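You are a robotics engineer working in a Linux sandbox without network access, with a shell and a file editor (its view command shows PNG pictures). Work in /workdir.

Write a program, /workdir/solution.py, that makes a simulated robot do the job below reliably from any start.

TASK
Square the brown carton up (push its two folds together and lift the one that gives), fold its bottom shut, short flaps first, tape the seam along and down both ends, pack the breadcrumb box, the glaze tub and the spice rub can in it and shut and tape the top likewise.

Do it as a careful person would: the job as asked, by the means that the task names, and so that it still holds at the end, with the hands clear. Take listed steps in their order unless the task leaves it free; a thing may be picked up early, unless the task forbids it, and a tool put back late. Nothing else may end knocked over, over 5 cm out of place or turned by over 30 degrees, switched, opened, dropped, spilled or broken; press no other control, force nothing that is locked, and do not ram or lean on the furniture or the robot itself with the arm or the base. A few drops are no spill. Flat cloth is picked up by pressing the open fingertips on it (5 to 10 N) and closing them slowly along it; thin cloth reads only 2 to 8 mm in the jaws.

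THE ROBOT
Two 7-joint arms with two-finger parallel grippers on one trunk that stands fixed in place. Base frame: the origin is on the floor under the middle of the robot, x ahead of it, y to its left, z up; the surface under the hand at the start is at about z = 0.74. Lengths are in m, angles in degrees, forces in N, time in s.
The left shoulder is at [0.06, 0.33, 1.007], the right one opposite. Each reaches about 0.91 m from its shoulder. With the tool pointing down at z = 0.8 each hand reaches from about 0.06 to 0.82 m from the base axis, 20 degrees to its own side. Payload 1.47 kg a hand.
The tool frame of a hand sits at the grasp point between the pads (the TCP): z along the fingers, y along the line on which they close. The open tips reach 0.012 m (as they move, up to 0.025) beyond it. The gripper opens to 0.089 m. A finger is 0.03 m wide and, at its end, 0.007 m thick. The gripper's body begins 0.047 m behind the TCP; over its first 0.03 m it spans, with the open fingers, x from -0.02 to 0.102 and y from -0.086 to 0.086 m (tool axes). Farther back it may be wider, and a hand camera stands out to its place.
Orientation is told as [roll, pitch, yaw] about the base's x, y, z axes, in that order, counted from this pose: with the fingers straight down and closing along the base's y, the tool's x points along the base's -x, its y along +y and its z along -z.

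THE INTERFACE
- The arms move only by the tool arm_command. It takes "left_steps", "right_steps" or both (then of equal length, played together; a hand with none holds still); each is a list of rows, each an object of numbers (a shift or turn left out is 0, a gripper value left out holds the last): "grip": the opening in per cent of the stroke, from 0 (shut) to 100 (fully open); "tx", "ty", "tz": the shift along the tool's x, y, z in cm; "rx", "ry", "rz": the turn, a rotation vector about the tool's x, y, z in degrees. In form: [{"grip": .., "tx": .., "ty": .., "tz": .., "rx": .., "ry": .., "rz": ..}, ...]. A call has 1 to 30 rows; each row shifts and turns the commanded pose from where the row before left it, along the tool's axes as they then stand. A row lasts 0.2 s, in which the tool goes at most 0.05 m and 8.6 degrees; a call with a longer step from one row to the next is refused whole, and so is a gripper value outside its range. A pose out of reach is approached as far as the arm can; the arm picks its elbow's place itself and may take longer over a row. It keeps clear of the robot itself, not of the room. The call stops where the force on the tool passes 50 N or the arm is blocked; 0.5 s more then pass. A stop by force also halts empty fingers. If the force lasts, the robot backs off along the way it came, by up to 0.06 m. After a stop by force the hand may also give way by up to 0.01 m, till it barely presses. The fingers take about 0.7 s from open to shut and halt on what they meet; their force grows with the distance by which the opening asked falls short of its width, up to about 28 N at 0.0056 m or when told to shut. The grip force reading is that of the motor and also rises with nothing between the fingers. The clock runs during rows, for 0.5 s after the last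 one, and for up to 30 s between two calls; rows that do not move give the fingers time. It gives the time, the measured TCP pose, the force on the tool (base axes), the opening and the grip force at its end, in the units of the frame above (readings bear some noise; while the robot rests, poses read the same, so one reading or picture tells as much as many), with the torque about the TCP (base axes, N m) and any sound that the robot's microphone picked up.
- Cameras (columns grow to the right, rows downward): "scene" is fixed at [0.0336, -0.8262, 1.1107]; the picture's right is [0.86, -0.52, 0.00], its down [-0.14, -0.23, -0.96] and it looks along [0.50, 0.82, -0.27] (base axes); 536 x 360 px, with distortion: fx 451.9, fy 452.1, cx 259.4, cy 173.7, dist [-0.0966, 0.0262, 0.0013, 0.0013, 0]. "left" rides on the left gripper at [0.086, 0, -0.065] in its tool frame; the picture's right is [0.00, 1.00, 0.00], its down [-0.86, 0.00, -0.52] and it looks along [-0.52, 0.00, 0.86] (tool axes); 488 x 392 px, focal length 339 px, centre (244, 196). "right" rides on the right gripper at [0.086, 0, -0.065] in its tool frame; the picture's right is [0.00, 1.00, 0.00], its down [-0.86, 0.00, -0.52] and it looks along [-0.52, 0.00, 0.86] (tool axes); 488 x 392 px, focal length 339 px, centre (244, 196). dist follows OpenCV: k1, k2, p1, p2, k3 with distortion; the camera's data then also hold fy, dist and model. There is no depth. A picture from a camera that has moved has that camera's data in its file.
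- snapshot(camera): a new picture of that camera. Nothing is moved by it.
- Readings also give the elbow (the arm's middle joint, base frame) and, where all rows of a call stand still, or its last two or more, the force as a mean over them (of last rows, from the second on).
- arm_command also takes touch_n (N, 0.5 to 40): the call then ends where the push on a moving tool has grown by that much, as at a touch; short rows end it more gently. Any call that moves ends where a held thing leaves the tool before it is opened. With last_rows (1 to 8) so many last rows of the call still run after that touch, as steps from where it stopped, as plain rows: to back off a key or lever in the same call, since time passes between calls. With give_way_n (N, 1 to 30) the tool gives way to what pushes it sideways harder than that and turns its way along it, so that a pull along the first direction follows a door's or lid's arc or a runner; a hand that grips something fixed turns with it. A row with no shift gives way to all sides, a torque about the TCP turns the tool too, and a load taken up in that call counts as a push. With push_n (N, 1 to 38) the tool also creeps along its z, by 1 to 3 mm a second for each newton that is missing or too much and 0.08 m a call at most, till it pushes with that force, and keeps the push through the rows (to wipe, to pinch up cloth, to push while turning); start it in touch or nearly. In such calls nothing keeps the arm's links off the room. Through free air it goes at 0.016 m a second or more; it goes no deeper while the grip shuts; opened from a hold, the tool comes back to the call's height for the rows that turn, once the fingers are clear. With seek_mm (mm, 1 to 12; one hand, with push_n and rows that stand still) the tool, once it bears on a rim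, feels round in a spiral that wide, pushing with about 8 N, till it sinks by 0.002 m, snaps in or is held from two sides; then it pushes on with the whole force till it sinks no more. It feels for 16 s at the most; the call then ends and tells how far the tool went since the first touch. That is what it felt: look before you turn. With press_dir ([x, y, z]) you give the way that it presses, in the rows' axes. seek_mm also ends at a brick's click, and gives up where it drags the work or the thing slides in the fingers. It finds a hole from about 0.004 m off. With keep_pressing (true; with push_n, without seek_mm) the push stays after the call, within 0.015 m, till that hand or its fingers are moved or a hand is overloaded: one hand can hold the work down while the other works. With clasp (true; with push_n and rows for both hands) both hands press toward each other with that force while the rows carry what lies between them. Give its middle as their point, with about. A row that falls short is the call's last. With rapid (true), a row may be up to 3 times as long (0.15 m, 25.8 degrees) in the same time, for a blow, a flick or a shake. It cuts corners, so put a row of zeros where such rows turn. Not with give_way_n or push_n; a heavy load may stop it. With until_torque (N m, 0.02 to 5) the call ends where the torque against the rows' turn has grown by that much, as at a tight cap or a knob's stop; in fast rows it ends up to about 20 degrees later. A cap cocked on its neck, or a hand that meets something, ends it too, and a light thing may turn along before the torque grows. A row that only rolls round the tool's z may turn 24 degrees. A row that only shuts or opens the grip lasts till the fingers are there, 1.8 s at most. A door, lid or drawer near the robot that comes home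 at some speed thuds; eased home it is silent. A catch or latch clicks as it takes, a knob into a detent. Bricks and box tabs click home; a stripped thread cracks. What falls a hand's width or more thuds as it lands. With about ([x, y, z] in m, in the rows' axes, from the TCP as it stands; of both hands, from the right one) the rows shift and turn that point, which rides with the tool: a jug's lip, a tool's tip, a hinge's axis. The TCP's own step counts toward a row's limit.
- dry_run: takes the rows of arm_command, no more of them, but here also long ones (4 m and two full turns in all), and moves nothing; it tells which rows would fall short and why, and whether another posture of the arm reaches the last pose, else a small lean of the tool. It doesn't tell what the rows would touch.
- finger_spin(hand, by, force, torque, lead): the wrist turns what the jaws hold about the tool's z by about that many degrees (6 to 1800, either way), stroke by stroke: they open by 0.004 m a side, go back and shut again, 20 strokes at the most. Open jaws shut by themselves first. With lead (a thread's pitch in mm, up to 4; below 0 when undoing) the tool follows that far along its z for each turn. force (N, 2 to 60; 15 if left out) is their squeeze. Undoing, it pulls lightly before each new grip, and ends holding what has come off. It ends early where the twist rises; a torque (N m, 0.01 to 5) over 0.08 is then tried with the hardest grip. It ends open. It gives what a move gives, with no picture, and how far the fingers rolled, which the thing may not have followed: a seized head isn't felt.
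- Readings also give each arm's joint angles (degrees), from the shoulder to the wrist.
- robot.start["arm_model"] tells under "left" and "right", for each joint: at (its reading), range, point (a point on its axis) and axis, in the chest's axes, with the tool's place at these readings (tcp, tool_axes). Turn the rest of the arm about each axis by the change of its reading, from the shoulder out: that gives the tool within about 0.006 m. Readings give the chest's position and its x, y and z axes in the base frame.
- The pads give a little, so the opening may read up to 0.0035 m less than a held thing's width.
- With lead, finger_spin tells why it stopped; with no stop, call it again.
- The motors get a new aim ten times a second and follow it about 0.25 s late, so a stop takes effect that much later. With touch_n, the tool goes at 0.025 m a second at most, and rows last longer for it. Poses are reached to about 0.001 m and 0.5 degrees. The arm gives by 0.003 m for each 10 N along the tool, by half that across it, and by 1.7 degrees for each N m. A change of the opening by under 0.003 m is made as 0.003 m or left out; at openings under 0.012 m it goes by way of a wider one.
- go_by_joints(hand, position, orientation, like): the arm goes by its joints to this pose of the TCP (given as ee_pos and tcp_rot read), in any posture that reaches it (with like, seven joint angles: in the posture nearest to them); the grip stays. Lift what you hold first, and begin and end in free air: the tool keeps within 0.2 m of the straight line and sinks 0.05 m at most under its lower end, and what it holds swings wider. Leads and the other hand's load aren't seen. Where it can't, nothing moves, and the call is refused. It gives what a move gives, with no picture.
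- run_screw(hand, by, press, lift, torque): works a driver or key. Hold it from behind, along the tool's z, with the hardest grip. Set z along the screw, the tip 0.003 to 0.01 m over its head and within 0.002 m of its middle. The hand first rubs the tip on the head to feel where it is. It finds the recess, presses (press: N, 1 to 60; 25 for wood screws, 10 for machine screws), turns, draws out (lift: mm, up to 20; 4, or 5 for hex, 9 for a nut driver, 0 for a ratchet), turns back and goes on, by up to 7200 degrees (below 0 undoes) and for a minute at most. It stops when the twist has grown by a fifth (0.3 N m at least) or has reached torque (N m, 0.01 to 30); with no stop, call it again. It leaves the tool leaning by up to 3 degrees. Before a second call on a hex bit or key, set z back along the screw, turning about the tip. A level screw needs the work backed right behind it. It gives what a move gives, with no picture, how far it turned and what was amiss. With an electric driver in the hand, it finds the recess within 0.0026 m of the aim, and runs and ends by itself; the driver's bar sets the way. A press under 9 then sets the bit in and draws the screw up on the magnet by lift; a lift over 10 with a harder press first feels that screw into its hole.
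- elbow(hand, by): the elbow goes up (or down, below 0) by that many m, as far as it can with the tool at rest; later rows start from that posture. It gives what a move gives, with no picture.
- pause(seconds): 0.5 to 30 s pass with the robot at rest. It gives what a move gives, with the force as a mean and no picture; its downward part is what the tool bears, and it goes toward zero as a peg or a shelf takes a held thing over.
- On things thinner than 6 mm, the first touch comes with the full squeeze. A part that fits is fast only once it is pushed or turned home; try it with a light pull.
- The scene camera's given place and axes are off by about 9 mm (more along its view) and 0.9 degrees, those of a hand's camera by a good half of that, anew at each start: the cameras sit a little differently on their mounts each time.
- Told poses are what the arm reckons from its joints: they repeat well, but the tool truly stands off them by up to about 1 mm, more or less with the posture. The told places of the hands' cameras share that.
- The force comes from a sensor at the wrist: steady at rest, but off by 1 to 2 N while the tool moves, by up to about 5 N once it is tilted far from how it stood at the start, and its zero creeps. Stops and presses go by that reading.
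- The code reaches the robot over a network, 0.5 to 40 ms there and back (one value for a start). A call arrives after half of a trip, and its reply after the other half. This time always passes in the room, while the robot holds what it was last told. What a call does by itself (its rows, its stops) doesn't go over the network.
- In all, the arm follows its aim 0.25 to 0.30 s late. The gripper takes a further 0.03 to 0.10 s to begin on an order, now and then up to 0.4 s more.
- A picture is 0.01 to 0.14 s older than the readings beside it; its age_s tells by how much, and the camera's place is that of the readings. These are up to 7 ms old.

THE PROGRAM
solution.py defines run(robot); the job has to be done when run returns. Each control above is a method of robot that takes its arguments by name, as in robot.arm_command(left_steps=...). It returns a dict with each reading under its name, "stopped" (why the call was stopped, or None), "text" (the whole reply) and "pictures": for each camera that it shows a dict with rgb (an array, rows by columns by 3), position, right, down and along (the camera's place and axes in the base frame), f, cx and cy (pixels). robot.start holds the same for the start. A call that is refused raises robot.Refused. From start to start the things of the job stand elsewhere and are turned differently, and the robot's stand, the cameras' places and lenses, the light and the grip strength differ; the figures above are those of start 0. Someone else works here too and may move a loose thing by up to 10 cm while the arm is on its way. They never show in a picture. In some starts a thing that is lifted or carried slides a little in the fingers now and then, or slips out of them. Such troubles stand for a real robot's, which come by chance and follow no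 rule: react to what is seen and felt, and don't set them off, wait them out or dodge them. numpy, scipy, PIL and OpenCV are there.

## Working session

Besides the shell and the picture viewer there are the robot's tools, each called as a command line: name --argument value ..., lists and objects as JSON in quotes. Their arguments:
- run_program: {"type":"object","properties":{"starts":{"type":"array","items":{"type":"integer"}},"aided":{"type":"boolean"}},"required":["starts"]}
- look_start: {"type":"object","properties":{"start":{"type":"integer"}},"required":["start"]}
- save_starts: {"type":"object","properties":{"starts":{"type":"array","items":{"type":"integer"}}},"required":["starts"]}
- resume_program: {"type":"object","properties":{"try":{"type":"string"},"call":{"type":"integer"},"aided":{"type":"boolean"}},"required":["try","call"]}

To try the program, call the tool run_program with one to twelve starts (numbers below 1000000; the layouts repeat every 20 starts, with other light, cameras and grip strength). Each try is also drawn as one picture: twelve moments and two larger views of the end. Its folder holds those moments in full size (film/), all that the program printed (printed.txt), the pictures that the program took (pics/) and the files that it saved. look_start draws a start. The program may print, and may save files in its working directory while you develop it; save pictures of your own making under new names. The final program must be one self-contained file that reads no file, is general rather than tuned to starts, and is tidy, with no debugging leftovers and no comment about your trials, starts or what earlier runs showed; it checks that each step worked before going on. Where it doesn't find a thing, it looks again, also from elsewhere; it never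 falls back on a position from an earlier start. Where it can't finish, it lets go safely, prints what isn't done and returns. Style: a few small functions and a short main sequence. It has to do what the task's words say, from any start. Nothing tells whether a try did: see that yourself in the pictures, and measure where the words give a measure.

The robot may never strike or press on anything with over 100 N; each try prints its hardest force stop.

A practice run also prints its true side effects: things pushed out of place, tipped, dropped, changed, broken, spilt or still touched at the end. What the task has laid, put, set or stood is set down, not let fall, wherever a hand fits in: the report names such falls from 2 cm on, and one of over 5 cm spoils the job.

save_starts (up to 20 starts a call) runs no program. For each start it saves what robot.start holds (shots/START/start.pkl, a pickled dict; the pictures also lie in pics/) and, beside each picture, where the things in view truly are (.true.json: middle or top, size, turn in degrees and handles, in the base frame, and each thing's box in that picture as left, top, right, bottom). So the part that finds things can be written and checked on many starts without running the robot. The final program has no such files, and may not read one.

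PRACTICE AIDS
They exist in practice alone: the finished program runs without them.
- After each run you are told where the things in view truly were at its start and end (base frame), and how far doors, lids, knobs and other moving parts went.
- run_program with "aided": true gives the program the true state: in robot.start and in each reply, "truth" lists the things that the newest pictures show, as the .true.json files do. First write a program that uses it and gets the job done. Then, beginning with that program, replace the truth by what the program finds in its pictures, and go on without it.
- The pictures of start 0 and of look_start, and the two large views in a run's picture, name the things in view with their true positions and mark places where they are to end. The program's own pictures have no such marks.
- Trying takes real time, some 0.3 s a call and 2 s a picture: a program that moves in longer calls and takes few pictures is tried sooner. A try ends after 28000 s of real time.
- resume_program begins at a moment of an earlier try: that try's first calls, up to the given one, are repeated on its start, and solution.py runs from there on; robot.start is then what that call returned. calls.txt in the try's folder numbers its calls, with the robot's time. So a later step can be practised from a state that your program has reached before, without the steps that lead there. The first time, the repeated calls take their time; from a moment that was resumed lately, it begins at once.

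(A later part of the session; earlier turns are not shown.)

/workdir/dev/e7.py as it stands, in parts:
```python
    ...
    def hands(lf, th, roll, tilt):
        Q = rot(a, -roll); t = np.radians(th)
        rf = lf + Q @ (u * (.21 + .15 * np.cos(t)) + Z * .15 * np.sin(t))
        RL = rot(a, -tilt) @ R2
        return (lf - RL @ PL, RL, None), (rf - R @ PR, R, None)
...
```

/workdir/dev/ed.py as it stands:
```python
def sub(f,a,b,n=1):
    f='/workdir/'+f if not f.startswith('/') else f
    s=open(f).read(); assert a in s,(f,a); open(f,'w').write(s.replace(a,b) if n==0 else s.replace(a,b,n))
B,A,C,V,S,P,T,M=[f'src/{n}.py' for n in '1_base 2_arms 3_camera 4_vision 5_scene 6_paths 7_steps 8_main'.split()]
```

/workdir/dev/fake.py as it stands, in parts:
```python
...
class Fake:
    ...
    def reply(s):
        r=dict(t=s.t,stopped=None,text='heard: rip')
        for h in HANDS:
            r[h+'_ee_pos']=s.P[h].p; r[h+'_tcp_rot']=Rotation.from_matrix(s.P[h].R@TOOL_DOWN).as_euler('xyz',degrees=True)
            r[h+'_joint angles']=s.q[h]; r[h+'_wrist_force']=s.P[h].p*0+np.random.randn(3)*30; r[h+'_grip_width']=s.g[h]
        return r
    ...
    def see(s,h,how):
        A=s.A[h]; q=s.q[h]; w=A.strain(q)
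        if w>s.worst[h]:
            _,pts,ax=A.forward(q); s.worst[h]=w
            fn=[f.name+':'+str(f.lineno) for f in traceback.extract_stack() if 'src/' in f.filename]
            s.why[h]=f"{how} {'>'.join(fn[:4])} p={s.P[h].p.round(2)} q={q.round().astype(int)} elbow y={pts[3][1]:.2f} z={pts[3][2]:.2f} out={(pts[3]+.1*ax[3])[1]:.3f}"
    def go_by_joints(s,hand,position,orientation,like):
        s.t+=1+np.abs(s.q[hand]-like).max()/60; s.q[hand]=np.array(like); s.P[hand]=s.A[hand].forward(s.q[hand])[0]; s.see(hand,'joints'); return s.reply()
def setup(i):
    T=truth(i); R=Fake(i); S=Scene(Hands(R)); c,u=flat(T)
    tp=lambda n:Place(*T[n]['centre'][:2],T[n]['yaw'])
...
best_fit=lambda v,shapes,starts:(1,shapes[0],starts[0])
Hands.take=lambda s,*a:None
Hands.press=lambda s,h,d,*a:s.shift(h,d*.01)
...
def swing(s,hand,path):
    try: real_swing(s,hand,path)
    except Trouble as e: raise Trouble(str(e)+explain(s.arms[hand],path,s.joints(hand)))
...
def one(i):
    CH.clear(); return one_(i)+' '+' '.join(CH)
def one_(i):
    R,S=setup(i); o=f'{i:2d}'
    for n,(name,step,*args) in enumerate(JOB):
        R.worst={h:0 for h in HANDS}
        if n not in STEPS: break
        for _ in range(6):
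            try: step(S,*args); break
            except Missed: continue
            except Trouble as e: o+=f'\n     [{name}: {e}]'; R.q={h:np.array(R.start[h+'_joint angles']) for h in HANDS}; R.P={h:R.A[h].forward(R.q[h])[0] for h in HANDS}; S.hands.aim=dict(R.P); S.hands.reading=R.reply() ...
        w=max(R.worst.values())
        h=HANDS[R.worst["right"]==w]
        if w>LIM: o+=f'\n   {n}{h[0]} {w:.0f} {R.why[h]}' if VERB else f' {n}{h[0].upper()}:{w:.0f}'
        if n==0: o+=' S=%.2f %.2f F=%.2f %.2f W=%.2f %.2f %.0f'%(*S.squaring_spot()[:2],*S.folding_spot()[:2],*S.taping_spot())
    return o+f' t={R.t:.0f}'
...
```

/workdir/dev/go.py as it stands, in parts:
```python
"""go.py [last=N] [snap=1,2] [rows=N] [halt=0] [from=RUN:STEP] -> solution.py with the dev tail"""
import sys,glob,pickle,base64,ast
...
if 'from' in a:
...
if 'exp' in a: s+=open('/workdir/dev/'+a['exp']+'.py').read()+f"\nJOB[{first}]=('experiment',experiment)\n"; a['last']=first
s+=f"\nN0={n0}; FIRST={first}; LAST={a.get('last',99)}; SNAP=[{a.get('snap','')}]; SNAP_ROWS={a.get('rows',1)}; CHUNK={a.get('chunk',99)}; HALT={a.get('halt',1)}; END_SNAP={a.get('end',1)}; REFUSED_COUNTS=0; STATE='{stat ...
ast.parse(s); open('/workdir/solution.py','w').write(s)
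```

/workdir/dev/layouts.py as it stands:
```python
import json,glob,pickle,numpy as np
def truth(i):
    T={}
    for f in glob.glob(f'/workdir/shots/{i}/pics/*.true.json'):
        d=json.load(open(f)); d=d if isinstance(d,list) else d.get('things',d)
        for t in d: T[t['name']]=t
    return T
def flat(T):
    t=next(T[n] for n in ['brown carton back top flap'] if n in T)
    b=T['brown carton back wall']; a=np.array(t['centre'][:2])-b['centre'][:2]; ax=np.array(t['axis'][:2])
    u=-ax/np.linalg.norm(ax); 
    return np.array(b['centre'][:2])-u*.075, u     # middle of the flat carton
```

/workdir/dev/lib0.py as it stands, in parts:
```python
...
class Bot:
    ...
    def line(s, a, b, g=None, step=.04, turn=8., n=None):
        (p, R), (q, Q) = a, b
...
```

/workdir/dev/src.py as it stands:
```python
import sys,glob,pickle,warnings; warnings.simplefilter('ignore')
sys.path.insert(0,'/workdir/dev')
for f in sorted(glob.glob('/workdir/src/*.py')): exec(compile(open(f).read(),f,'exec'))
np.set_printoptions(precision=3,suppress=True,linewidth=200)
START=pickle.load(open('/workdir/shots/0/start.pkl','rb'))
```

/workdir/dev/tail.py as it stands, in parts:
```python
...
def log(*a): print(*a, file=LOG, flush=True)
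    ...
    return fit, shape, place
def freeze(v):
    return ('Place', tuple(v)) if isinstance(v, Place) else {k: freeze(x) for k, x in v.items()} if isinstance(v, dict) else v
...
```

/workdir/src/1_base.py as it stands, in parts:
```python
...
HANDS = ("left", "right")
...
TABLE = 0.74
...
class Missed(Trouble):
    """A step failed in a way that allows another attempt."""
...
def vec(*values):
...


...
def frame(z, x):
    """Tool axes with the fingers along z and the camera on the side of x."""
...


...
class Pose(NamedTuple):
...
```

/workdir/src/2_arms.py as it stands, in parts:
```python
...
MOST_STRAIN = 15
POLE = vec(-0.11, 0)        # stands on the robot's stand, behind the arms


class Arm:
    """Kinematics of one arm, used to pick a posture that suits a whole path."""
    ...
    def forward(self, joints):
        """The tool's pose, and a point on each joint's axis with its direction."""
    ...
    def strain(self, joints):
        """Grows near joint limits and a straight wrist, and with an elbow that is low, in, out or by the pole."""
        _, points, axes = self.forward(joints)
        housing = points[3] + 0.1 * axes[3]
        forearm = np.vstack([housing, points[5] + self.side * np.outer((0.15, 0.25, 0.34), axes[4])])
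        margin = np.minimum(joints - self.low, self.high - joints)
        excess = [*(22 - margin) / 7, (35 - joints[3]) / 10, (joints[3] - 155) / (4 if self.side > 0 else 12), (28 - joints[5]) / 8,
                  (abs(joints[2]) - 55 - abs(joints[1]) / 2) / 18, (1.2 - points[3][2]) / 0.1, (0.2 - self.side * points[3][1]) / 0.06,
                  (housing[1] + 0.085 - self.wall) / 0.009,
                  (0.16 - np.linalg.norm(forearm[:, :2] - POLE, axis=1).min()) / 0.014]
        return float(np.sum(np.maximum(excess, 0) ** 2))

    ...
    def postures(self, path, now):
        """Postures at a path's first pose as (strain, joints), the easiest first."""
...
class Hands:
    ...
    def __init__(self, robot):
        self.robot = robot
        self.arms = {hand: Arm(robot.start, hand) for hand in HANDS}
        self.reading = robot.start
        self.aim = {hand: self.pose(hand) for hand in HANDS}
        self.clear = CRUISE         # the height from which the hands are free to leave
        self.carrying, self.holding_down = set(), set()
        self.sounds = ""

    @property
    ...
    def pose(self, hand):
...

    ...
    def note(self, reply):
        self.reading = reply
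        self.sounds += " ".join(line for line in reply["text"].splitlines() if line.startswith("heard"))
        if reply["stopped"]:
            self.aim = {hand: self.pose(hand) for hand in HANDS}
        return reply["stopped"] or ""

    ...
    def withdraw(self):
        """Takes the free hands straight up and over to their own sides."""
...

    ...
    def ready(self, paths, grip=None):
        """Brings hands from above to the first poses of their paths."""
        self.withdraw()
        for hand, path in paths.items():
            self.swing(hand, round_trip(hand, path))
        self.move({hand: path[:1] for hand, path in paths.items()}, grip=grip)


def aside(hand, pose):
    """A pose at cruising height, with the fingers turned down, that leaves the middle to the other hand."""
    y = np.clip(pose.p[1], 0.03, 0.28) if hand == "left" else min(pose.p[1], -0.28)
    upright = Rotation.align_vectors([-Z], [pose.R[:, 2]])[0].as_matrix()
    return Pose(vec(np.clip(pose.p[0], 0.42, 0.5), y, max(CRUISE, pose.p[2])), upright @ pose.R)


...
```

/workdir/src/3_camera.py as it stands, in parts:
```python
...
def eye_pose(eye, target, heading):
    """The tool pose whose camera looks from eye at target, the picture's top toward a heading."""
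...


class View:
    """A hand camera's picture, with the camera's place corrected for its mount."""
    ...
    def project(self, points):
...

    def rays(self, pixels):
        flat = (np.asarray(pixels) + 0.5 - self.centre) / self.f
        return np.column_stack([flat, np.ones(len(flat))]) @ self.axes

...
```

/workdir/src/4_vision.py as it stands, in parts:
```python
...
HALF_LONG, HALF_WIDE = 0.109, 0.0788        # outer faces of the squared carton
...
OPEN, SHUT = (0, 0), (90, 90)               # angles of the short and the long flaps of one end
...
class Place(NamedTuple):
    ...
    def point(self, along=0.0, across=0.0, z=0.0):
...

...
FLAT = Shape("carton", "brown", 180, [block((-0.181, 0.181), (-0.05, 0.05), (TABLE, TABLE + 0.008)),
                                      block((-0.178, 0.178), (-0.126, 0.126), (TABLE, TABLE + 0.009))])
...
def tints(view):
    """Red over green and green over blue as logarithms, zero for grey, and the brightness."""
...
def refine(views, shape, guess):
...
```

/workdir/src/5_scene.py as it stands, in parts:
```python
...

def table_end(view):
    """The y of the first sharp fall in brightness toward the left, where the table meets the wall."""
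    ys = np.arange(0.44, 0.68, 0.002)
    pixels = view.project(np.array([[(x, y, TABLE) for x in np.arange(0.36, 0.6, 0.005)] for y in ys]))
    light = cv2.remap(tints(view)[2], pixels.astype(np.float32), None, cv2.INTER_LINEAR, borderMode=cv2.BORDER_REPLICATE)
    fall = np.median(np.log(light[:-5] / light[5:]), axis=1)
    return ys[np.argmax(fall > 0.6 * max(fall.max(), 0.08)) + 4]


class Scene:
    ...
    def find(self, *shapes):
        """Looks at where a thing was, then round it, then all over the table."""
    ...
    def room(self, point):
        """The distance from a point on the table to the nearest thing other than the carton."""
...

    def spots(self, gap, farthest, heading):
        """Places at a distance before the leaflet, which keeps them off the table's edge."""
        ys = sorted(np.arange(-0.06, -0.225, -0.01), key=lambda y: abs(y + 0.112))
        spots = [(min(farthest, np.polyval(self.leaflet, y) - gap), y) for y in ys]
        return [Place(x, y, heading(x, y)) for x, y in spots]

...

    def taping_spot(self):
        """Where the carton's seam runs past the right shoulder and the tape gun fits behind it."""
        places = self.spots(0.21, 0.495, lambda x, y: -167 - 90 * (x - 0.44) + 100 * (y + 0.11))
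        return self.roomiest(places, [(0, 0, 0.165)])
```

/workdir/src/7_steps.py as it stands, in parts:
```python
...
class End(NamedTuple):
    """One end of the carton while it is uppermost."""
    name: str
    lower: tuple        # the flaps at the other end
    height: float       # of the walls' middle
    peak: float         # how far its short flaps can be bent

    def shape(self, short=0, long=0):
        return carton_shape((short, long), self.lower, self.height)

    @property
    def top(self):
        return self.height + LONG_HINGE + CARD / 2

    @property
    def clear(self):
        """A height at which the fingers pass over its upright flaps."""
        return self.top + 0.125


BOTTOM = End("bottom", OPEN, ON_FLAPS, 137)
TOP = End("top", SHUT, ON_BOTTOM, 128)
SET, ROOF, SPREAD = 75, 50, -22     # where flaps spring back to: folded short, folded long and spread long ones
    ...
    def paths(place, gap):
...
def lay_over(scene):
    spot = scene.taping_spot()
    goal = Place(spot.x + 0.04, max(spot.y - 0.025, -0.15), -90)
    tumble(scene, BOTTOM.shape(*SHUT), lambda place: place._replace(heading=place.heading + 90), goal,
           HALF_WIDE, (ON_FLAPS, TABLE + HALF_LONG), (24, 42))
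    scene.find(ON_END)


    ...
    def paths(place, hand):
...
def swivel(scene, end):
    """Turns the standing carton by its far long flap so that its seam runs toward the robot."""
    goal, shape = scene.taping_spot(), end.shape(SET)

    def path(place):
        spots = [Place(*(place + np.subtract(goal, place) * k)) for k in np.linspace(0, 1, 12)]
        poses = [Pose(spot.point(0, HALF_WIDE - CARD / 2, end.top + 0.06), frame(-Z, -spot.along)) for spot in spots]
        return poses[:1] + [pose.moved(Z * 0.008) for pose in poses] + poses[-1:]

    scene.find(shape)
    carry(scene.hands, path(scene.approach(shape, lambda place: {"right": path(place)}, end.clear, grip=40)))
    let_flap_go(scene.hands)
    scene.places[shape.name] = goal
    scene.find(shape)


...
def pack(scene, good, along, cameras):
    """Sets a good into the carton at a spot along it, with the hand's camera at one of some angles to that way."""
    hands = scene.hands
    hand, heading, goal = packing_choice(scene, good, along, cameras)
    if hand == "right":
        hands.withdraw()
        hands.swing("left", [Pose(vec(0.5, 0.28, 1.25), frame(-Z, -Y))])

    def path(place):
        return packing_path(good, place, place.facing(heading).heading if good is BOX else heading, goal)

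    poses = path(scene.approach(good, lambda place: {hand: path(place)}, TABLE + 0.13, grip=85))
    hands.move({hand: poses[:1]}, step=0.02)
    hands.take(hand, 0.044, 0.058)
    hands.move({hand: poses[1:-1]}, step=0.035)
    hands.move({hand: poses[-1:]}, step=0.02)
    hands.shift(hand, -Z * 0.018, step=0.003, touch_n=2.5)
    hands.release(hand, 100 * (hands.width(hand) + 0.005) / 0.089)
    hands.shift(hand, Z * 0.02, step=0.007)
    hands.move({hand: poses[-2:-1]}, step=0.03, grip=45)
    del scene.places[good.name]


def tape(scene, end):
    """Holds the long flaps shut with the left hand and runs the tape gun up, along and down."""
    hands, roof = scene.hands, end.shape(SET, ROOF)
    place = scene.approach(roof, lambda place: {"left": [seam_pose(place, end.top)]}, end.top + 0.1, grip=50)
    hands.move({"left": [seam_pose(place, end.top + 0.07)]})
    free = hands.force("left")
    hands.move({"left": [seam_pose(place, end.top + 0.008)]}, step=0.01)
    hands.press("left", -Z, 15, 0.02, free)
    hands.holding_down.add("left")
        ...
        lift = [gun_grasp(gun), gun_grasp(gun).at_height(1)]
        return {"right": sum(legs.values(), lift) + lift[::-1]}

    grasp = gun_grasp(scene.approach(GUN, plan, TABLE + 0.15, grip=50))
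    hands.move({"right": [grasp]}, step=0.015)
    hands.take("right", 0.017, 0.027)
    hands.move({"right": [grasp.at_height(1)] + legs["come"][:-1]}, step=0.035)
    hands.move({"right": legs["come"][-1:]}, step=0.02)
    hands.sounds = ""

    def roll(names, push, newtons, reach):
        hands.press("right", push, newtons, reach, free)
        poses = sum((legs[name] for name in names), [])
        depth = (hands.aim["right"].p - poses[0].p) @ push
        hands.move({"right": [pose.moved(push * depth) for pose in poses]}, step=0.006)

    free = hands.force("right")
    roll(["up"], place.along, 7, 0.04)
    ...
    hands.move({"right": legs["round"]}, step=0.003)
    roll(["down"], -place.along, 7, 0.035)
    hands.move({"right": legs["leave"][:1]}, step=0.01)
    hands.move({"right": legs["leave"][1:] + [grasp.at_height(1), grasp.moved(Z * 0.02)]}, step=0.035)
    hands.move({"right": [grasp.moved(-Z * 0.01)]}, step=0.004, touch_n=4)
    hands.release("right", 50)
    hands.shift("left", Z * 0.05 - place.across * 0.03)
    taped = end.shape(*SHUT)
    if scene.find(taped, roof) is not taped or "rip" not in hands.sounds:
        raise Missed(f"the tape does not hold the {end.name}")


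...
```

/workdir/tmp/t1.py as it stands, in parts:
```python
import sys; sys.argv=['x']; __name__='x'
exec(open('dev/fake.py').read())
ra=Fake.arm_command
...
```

```bash
cd /workdir; python3 - <<'E'
exec(open('dev/ed.py').read())
sub(S,'''    def spots(self, gap, farthest, heading):
        """Places at a distance before the leaflet, which keeps them off the table's edge."""
        ys = sorted(np.arange(-0.06, -0.225, -0.01), key=lambda y: abs(y + 0.112))
''','''    def spots(self, gap, farthest, heading, best_y=-0.112):
        """Places at a distance before the leaflet, which keeps them off the table's edge."""
        ys = sorted(np.arange(best_y + 0.05, -0.225, -0.01), key=lambda y: abs(y - best_y + 0.002))
''')
sub(S,'''        """Where the carton's seam runs past the right shoulder and the tape gun fits behind it."""
        places = self.spots(0.21, 0.495, lambda x, y: -167 - 90 * (x - 0.44) + 100 * (y + 0.11))
''','''        """Where the tape gun fits behind the carton and its handle passes the right shoulder."""
        best_y = np.interp(np.polyval(self.leaflet, -0.06), (0.57, 0.66), (0, -0.112))
        places = self.spots(0.21, 0.495, lambda x, y: -167 - 90 * (x - 0.44) + 100 * (y + 0.11), best_y)
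''')
sub(A,"(0.2 - self.side * points[3][1]) / 0.06","(0.27 - self.side * points[3][1]) / 0.06")
sub(A,"np.clip(pose.p[1], 0.03, 0.28)","np.clip(pose.p[1], 0.13, 0.28)")
sub(T,"max(spot.y - 0.025, -0.15)","np.clip(spot.y - 0.025, -0.15, -0.11)")
s=open('dev/fake.py').read()
s=s.replace("        A=s.A[h]; q=s.q[h]; w=A.strain(q)\n","""        A=s.A[h]; q=s.q[h]; w=A.strain(q)
        def body(h):
            P,pts,ax=s.A[h].forward(s.q[h]); wr=P.p-.25*P.R[:,2]
            return np.vstack([P.p-np.outer(np.linspace(.07,.25,6),P.R[:,2]),np.linspace(pts[5],pts[3],8)])
        d=np.linalg.norm(body('left')[:,None]-body('right'),axis=2).min()
        if d<s.near: s.near=d
        if h=='right' and any(f.name=='roll' for f in traceback.extract_stack()) or s.gun:
            P,pts,ax=s.A['right'].forward(s.q['right']); e=P.p-.118*P.R[:,0]-pts[2]; s.handle=min(s.handle,np.linalg.norm(e-ax[2]*(e@ax[2])))
""")
s=s.replace("s.t=0;","s.t=0; s.near=s.handle=1; s.gun=0;")
s=s.replace("        R.worst={h:0 for h in HANDS}\n","        R.worst={h:0 for h in HANDS}; R.near=R.handle=1\n")
s=s.replace("        if n==0: o+=","        if R.near<.15: o+=f' {n}near{R.near:.2f}'\n        if R.handle<.175: o+=f' {n}gun{R.handle:.3f}'\n        if n==0: o+=")
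s=s.replace("CH.clear(); return one_(i)+' '+' '.join(CH)","CH.clear(); return one_(i)+(' '+' '.join(CH) if VERB else '')")
open('dev/fake.py','w').write(s)
E
time LIM=6 python3 dev/fake.py
```

```text
 0 S=0.39 -0.11 F=0.37 -0.11 W=0.40 -0.05 -157 5near0.12 7L:9 8near0.15 9near0.05 11near0.15 12near0.15 16near0.12 17gun0.174 t=597
 1 S=0.44 -0.17 F=0.41 -0.13 W=0.44 -0.11 -167 5near0.12 9near0.05 11near0.14 12near0.14 16near0.12 t=624
 2 S=0.38 -0.11 F=0.36 -0.12 W=0.39 -0.05 -156 1L:11 2L:9 5near0.12 6gun0.163 7L:17 9near0.05 16near0.12 17L:147 17gun0.172 t=615
 3 S=0.48 -0.11 F=0.46 -0.13 W=0.49 -0.11 -172 5near0.12 9near0.05 11near0.15 12near0.15 13near0.13 14near0.14 16near0.12 t=582
 4 S=0.48 -0.11 F=0.46 -0.11 W=0.49 -0.11 -172 5near0.12 9near0.05 16near0.12 t=594
 5 S=0.42 -0.16 F=0.40 -0.14 W=0.43 -0.10 -165 5near0.12 6gun0.169 9near0.05 11near0.13 12near0.13 16near0.12 t=592
 6 S=0.44 -0.11 F=0.42 -0.12 W=0.45 -0.11 -168 5near0.12 9near0.05 10near0.13 16near0.12 t=609
 7 S=0.37 -0.11 F=0.35 -0.11 W=0.38 -0.02 -153 5near0.12 6near0.14
     [lay the carton over: the left arm has no posture for its next path
        best 27 swing 0 q=[ 13 -61  51 174  96  24  89] p=[0.32 0.09 0.95] out=0.397/0.55 ey=0.34 ez=1.18]
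 8 S=0.40 -0.11 F=0.38 -0.11 W=0.41 -0.06 -160 5near0.12 8near0.14 9near0.05 16near0.12 17gun0.173 t=598
 9 S=0.45 -0.13 F=0.43 -0.14 W=0.47 -0.11 -170 1L:9 5near0.12 9near0.05 11near0.13 12near0.13 13near0.14 14near0.14 16near0.12 t=614
10 S=0.37 -0.11 F=0.35 -0.11 W=0.38 -0.02 -153 5near0.12 6near0.14
     [lay the carton over: the left arm has no posture for its next path
        best 27 swing 0 q=[ 13 -62  51 174  96  24  89] p=[0.32 0.09 0.95] out=0.397/0.59 ey=0.34 ez=1.18]
11 S=0.41 -0.11 F=0.39 -0.11 W=0.43 -0.10 -165 5near0.12 6gun0.172 8near0.15 9near0.05 16near0.12 17gun0.167 t=615
12 S=0.52 -0.15 F=0.47 -0.12 W=0.49 -0.11 -172 5near0.12 9near0.05 13near0.14 14near0.14 16near0.12 t=595
13 S=0.46 -0.19 F=0.44 -0.16 W=0.47 -0.12 -171 5near0.12 9near0.04 10near0.14 11near0.13 12near0.13 13near0.13 14near0.12 16near0.12 t=627
14 S=0.42 -0.11 F=0.40 -0.11 W=0.43 -0.10 -165 5near0.12 8near0.15 9near0.05 16near0.12 17gun0.171 t=599
15 S=0.49 -0.11 F=0.47 -0.13 W=0.49 -0.11 -172 5near0.12 9near0.05 10near0.15 11near0.15 12near0.15 13near0.13 14near0.13 16near0.12 t=656
16 S=0.41 -0.11 F=0.39 -0.13 W=0.42 -0.08 -162 5near0.12 8near0.15 9near0.05 11near0.14 12near0.14 16near0.12 t=592
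17 S=0.50 -0.11 F=0.47 -0.11 W=0.49 -0.11 -172 5near0.12 9near0.05 16near0.12 t=597
18 S=0.41 -0.12 F=0.39 -0.11 W=0.42 -0.08 -163 5near0.12 8near0.14 9near0.05 16near0.12 17gun0.175 t=593
19 S=0.48 -0.11 F=0.46 -0.11 W=0.49 -0.11 -172 5near0.12 9near0.05 16near0.12 t=606
real	3m20.281s
user	6m19.532s
sys	0m0.481s
```

```bash
cd /workdir; python3 - <<'E'
exec(open('dev/ed.py').read())
sub(S,"def taping_spot(self):","def taping_spot(self, leftmost):")
sub(S,"(0.57, 0.66), (0, -0.112))","(0.58, 0.66), (leftmost, -0.112))")
sub(T,"""    peak: float         # how far its short flaps can be bent
""","""    peak: float         # how far its short flaps can be bent
    leftmost: float     # y of the place where it is taped, on a narrow table
""")
sub(T,"ON_FLAPS, 137)","ON_FLAPS, 137, -0.07)")
sub(T,"ON_BOTTOM, 128)","ON_BOTTOM, 128, -0.02)")
sub(T,"spot = scene.taping_spot()","spot = scene.taping_spot(BOTTOM.leftmost)")
sub(T,"goal, shape = scene.taping_spot(), end","goal, shape = scene.taping_spot(end.leftmost), end")
sub('dev/fake.py',"*S.taping_spot())","*S.taping_spot(TOP.leftmost))")
sub('dev/fake.py',"if d<s.near: s.near=d","if d<s.near: s.near=d; s.nearwhy=(np.unravel_index(np.linalg.norm(body('left')[:,None]-body('right'),axis=2).argmin(),(14,14)),s.P['left'].p.round(2),s.P['right'].p.round(2),s.q['left'].round(),s.q['right'].round())")
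sub('dev/fake.py',"if R.near<.15: o+=f' {n}near{R.near:.2f}'","if R.near<.115: o+=f' {n}near{R.near:.2f}'+(str(R.nearwhy) if VERB else '')")
sub('dev/fake.py',"R.handle<.175","R.handle<.16")
E
V=1 LIM=6 python3 dev/fake.py 2 7 0 9| cut -c1-330
```

```text
 2 S=0.38 -0.11 F=0.36 -0.12 W=0.39 -0.06 -157
   1l 11 rows square:74>move:165 p=[ 0.38 -0.01  0.79] q=[-19  28  51 140 100  29 -71] elbow y=0.35 z=1.25 out=0.428
   2l 10 rows stand_up:109>tumble:103>move:165 p=[0.39 0.04 0.87] q=[ -8  23  25 123  51  74  97] elbow y=0.33 z=1.26 out=0.426 6gun0.151
   7l 16 rows lay_over:119>find:91>views_from:51>withdraw:221 p=[0.43 0.02 0.94] q=[-10  32  28 105  49  89 118] elbow y=0.34 z=1.23 out=0.434 9near0.05((np.int64(5), np.int64(6)), array([ 0.31, -0.12,  0.87]), array([ 0.41, -0.12,  0.87]), array([  17.,   23.,   48.,  114.,  -21.,   52., -104.]), array([ 34.,  -3.,  -3., 138., 
 7 S=0.37 -0.11 F=0.35 -0.11 W=0.38 -0.03 -153 6gun0.139
   7l 6 rows lay_over:117>tumble:94>move:165 p=[0.33 0.04 0.95] q=[  8 -48  53 164 106  20  73] elbow y=0.31 z=1.23 out=0.367 9near0.06((np.int64(5), np.int64(6)), array([ 0.3 , -0.11,  0.87]), array([ 0.4 , -0.11,  0.87]), array([  34.,   15.,   29.,  118.,   -9.,   49., -111.]), array([ 34.,  -4.,  -1., 140.,  -0.,  44.,  33.]
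 0 S=0.39 -0.11 F=0.37 -0.11 W=0.40 -0.05 -157 6gun0.155 9near0.05((np.int64(5), np.int64(6)), array([ 0.32, -0.11,  0.87]), array([ 0.42, -0.11,  0.87]), array([  16.,   21.,   48.,  115.,  -20.,   52., -106.]), array([ 28.,  -1.,   4., 137.,   0.,  45.,  31.])) t=597 b(0.25,0.15)R-13>0/2s g(0.48,0.17)L-45>90/0s s(0.39,0.21)L-4
 9 S=0.45 -0.13 F=0.43 -0.14 W=0.47 -0.11 -170
   1l 9 joints square:61>approach:102>ready:253>swing:231 p=[0.43 0.13 1.08] q=[ 29 -12   0 111   0  81  15] elbow y=0.33 z=1.30 out=0.422 9near0.05((np.int64(5), np.int64(6)), array([ 0.38, -0.14,  0.87]), array([ 0.48, -0.14,  0.87]), array([  11.,   38.,   55.,   99.,  -35.,   62., -102.]), array([ 14.,   6.,  10., 127.,  -2.
```

```bash
cd /workdir; python3 - <<'E'
exec(open('dev/ed.py').read())
sub(A,"np.clip(pose.p[1], 0.13, 0.28) if hand == \"left\" else min(pose.p[1], -0.28)","np.clip(pose.p[1], 0.03, 0.28) if hand == \"left\" else min(pose.p[1], -0.33)")
sub(A,"""        self.withdraw()
        for hand, path in paths.items():
""","""        self.withdraw()
        if "left" in set(self.free) - set(paths) and max(pose.p[1] for pose in paths["right"]) > self.aim["left"].p[1] - 0.22:
            self.swing("left", [PARKED])
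        for hand, path in paths.items():
""")
sub(A,"""POLE = vec(-0.11, 0)        # stands on the robot's stand, behind the arms
""","""POLE = vec(-0.11, 0)        # stands on the robot's stand, behind the arms
PARKED = Pose(vec(0.5, 0.28, 1.25), frame(-Z, -Y))      # the left hand, out of the right one's way
""")
sub(T,"""    if hand == "right":
        hands.withdraw()
        hands.swing("left", [Pose(vec(0.5, 0.28, 1.25), frame(-Z, -Y))])
""","")
s=open('dev/fake.py').read()
s=s.replace("""        for h in HANDS:
            for r in k.get(h+'_steps',[]):
""","""        for i in range(30):
            for h,r in [(h,k[h+'_steps'][i]) for h in HANDS if i<len(k.get(h+'_steps',[]))]:
""")
open('dev/fake.py','w').write(s)
E
time LIM=6 python3 dev/fake.py
```

```text
 0 S=0.39 -0.11 F=0.37 -0.11 W=0.40 -0.05 -157 6gun0.154 9near0.10 t=626
 1 S=0.44 -0.17 F=0.41 -0.13 W=0.44 -0.11 -167 9near0.08 t=650
 2 S=0.38 -0.11 F=0.36 -0.12 W=0.39 -0.06 -157 6gun0.150 7L:12 9near0.09 15L:22 t=623
 3 S=0.48 -0.11 F=0.46 -0.13 W=0.49 -0.11 -172 9near0.09 t=598
 4 S=0.48 -0.11 F=0.46 -0.11 W=0.49 -0.11 -172 9near0.09 t=606
 5 S=0.42 -0.16 F=0.40 -0.14 W=0.43 -0.10 -164 9near0.08 t=612
 6 S=0.44 -0.11 F=0.42 -0.12 W=0.45 -0.11 -168 9near0.10 10L:7 t=619
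 7 S=0.37 -0.11 F=0.35 -0.11 W=0.38 -0.03 -153 6gun0.138 7L:7 9near0.10 t=622
 8 S=0.40 -0.11 F=0.38 -0.11 W=0.41 -0.07 -160 1L:6 9near0.09 t=622
 9 S=0.45 -0.13 F=0.43 -0.14 W=0.47 -0.11 -170 9near0.09 t=609
10 S=0.37 -0.11 F=0.35 -0.11 W=0.38 -0.03 -153 6gun0.139 7L:7 9near0.10 t=631
11 S=0.41 -0.11 F=0.39 -0.11 W=0.43 -0.10 -165 9near0.09 t=636
12 S=0.52 -0.15 F=0.47 -0.12 W=0.49 -0.11 -172 9near0.09 t=600
13 S=0.46 -0.19 F=0.44 -0.16 W=0.47 -0.12 -171 9near0.06 t=605
14 S=0.42 -0.11 F=0.40 -0.11 W=0.43 -0.10 -165 9near0.10 t=623
15 S=0.49 -0.11 F=0.47 -0.13 W=0.49 -0.11 -172 9near0.08 t=658
16 S=0.41 -0.11 F=0.39 -0.13 W=0.42 -0.07 -161 9near0.08 t=615
17 S=0.50 -0.11 F=0.47 -0.11 W=0.49 -0.11 -172 9near0.09 t=627
18 S=0.41 -0.12 F=0.39 -0.11 W=0.42 -0.09 -163 9near0.09 t=642
19 S=0.48 -0.11 F=0.46 -0.11 W=0.49 -0.11 -172 9near0.09 t=625
real	3m26.158s
user	6m35.539s
sys	0m0.725s
```

```bash
cd /workdir; cat > tmp/t2.py <<'E'
exec(open('/workdir/dev/src.py').read())
Ar={h:Arm(START,h) for h in HANDS}; Q={h:np.array(START[h+'_joint angles']) for h in HANDS}; Ar['left'].wall=.48
for hand,side,d,z in (('left',1,.24,1.14),('right',1,.24,1.14),('right',-1,.23,1.12),('left',-1,.23,1.12)):
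  for hd in (-180,-135,-90,-45,0,45,90,135):
    o=f'{hand} {side} {hd}:'
    for x,y,h in ((.38,-.03,-153),(.38,-.08,-158),(.43,-.11,-166),(.495,-.11,-172),(.47,-.15,-174)):
        pl=Place(x,y,h); pose=eye_pose(pl.point(side*d,z=z),pl.point(side*.09,z=.86),hd)
        F=Ar[hand].postures([pose,aside(hand,pose)],Q[hand]); o+=' %4.1f'%F[0][0] if F else '    -'
    print(o,pose.p,pose.R[:,2])
E
python3 tmp/t2.py | awk '{n=gsub(/ - /," - "); if(n<2) print}'
```

```text
left 1 -180:  0.6  1.3  1.0  0.6  1.0 [ 0.314 -0.171  1.071] [-0.053  0.056 -0.997]
left 1 -135:  0.2  0.2  0.2  0.2  0.2 [ 0.301 -0.14   1.066] [ 0.106 -0.34  -0.935]
left 1 -90:  0.3  0.3  0.3  0.3  0.3 [ 0.277 -0.13   1.054] [ 0.414 -0.473 -0.778]
left 1 -45:  0.5  0.8  0.5  1.5  0.8 [ 0.254 -0.14   1.041] [ 0.709 -0.348 -0.614]
left 1 0:  2.4  2.4  1.2  0.7  1.1 [ 0.243 -0.169  1.033] [ 0.858  0.029 -0.513]
left 1 45:  6.3  9.0  7.6  5.3  7.5 [ 0.255 -0.2    1.038] [ 0.699  0.424 -0.576]
right 1 -180:  0.1  0.1  0.1  0.1  0.1 [ 0.314 -0.171  1.071] [-0.053  0.056 -0.997]
right 1 -135:  1.3  2.0  1.7  3.4  1.6 [ 0.301 -0.14   1.066] [ 0.106 -0.34  -0.935]
right 1 -90:  0.7  0.7  0.7  0.7  0.7 [ 0.277 -0.13   1.054] [ 0.414 -0.473 -0.778]
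right 1 -45:  0.7  0.7  0.7  0.7  0.7 [ 0.254 -0.14   1.041] [ 0.709 -0.348 -0.614]
right 1 0:  2.3  3.1  3.5  3.1  5.5 [ 0.243 -0.169  1.033] [ 0.858  0.029 -0.513]
right 1 90: 12.7 12.3  5.9  1.8  3.0 [ 0.279 -0.21   1.05 ] [ 0.39   0.558 -0.733]
right 1 135:  0.2  0.3  0.1  0.1  0.1 [ 0.302 -0.2    1.063] [ 0.096  0.432 -0.897]
right -1 0:  1.1  0.5  0.5  0.5  0.4 [ 0.616 -0.13   1.051] [ 0.051 -0.056 -0.997]
right -1 45:  0.4  0.3  0.3  0.3  0.3 [ 0.629 -0.161  1.046] [-0.108  0.34  -0.934]
left -1 -45:  2.6  0.3  0.3  0.9  2.0 [ 0.628 -0.101  1.043] [-0.098 -0.433 -0.896]
```

```bash
cd /workdir; python3 - <<'E'
exec(open('dev/ed.py').read())
sub(S,'''def table_end(view):
    """The y of the first sharp fall in brightness toward the left, where the table meets the wall."""
    ys = np.arange(0.44, 0.68, 0.002)
    pixels = view.project(np.array([[(x, y, TABLE) for x in np.arange(0.36, 0.6, 0.005)] for y in ys]))
    light = cv2.remap(tints(view)[2], pixels.astype(np.float32), None, cv2.INTER_LINEAR, borderMode=cv2.BORDER_REPLICATE)
''','''def table_end(view):
    """The y of the first sharp fall in brightness toward the left, where the table meets the wall."""
    ys = np.arange(0.44, 0.68, 0.002)
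    light = view.sample(tints(view)[2], [[(x, y, TABLE) for x in np.arange(0.36, 0.6, 0.005)] for y in ys])
''')
sub(C,'''    def rays(self, pixels):''','''    def sample(self, layer, grid):
        """The values of a layer of this picture at a grid of points in the room."""
        pixels = self.project(np.array(grid)).astype(np.float32)
        return cv2.remap(layer, pixels, None, cv2.INTER_LINEAR, borderMode=cv2.BORDER_REPLICATE)

    def rays(self, pixels):''')
sub(T,'''def tape(scene, end):''','''def tape_shows(scene, end, side):
    """Tells whether tape, which is yellower than card, covers one half of the seam and runs down that end."""
    place = scene.places[FLAT.name]
    pose = eye_pose(place.point(side * 0.235, z=1.13), place.point(side * 0.09, z=0.86), 90 + side * 65)
    scene.hands.ready({"right": [pose]}, grip=100)
    view = scene.view("right")
    place = refine([view], end.shape(*SHUT), place)
    spots = [(along, end.top) for along in (0.01, 0.035, 0.06, 0.085)] + [(HALF_LONG, end.top - z) for z in (0.018, 0.032)]
    grid = [[place.point(side * along, across, z) for across in (-0.008, 0, 0.008, -0.055, -0.045, 0.045, 0.055)]
            for along, z in spots]
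    yellow = view.sample(tints(view)[1], grid)
    return np.all(np.median(yellow[:, :3], axis=1) - np.median(yellow[:, 3:], axis=1) > 0.1)


def tape(scene, end):''')
sub(T,'''    if scene.find(taped, roof) is not taped or "rip" not in hands.sounds:
        raise Missed(f"the tape does not hold the {end.name}")''','''    if scene.find(taped, roof) is not taped or not all([tape_shows(scene, end, side) for side in (1, -1)]):
        raise Missed(f"the tape on the {end.name} is not whole")''')
sub(T,'''    hands.sounds = ""
''','')
sub(A,'''        self.sounds = ""
''','')
sub(A,'''        self.sounds += " ".join(line for line in reply["text"].splitlines() if line.startswith("heard"))
''','')
s=open('dev/tail.py').read()
s=s.replace("def freeze(v):","""real_sample = View.sample
def sample(view, layer, grid):
    r = real_sample(view, layer, grid)
    if len(grid) < 10:
        DEV['fit'] += 1; log(f"   TAPE#{DEV['fit']}", np.round(np.median(r[:, :3], axis=1) - np.median(r[:, 3:], axis=1), 2)); im = view.rgb.copy()
        for u, v in view.project(np.array(grid)).reshape(-1, 2): cv2.circle(im, (int(u + .5), int(v + .5)), 1, (0, 0, 255), -1)
        Image.fromarray(im).save(f"tape{DEV['fit']:02d}.png")
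    return r
View.sample = sample
def freeze(v):""")
open('dev/tail.py','w').write(s)
s=open('dev/fake.py').read()
s=s.replace("Hands.take=","refine=lambda v,sh,p:p\ntints=lambda v:(0,0,0)\nclass V0:\n    def sample(s,l,g): return np.array([[1,1,1,0,0,0,0]]*6)\nScene.view=lambda s,h:V0()\nHands.take=")
open('dev/fake.py','w').write(s)
E
LIM=6 python3 dev/fake.py 7 12; python3 dev/go.py
```

```text
 7 S=0.37 -0.11 F=0.35 -0.11 W=0.38 -0.03 -153 6gun0.138 7L:7 9near0.10 t=663
12 S=0.52 -0.15 F=0.47 -0.12 W=0.49 -0.11 -172 9near0.09 t=643
```

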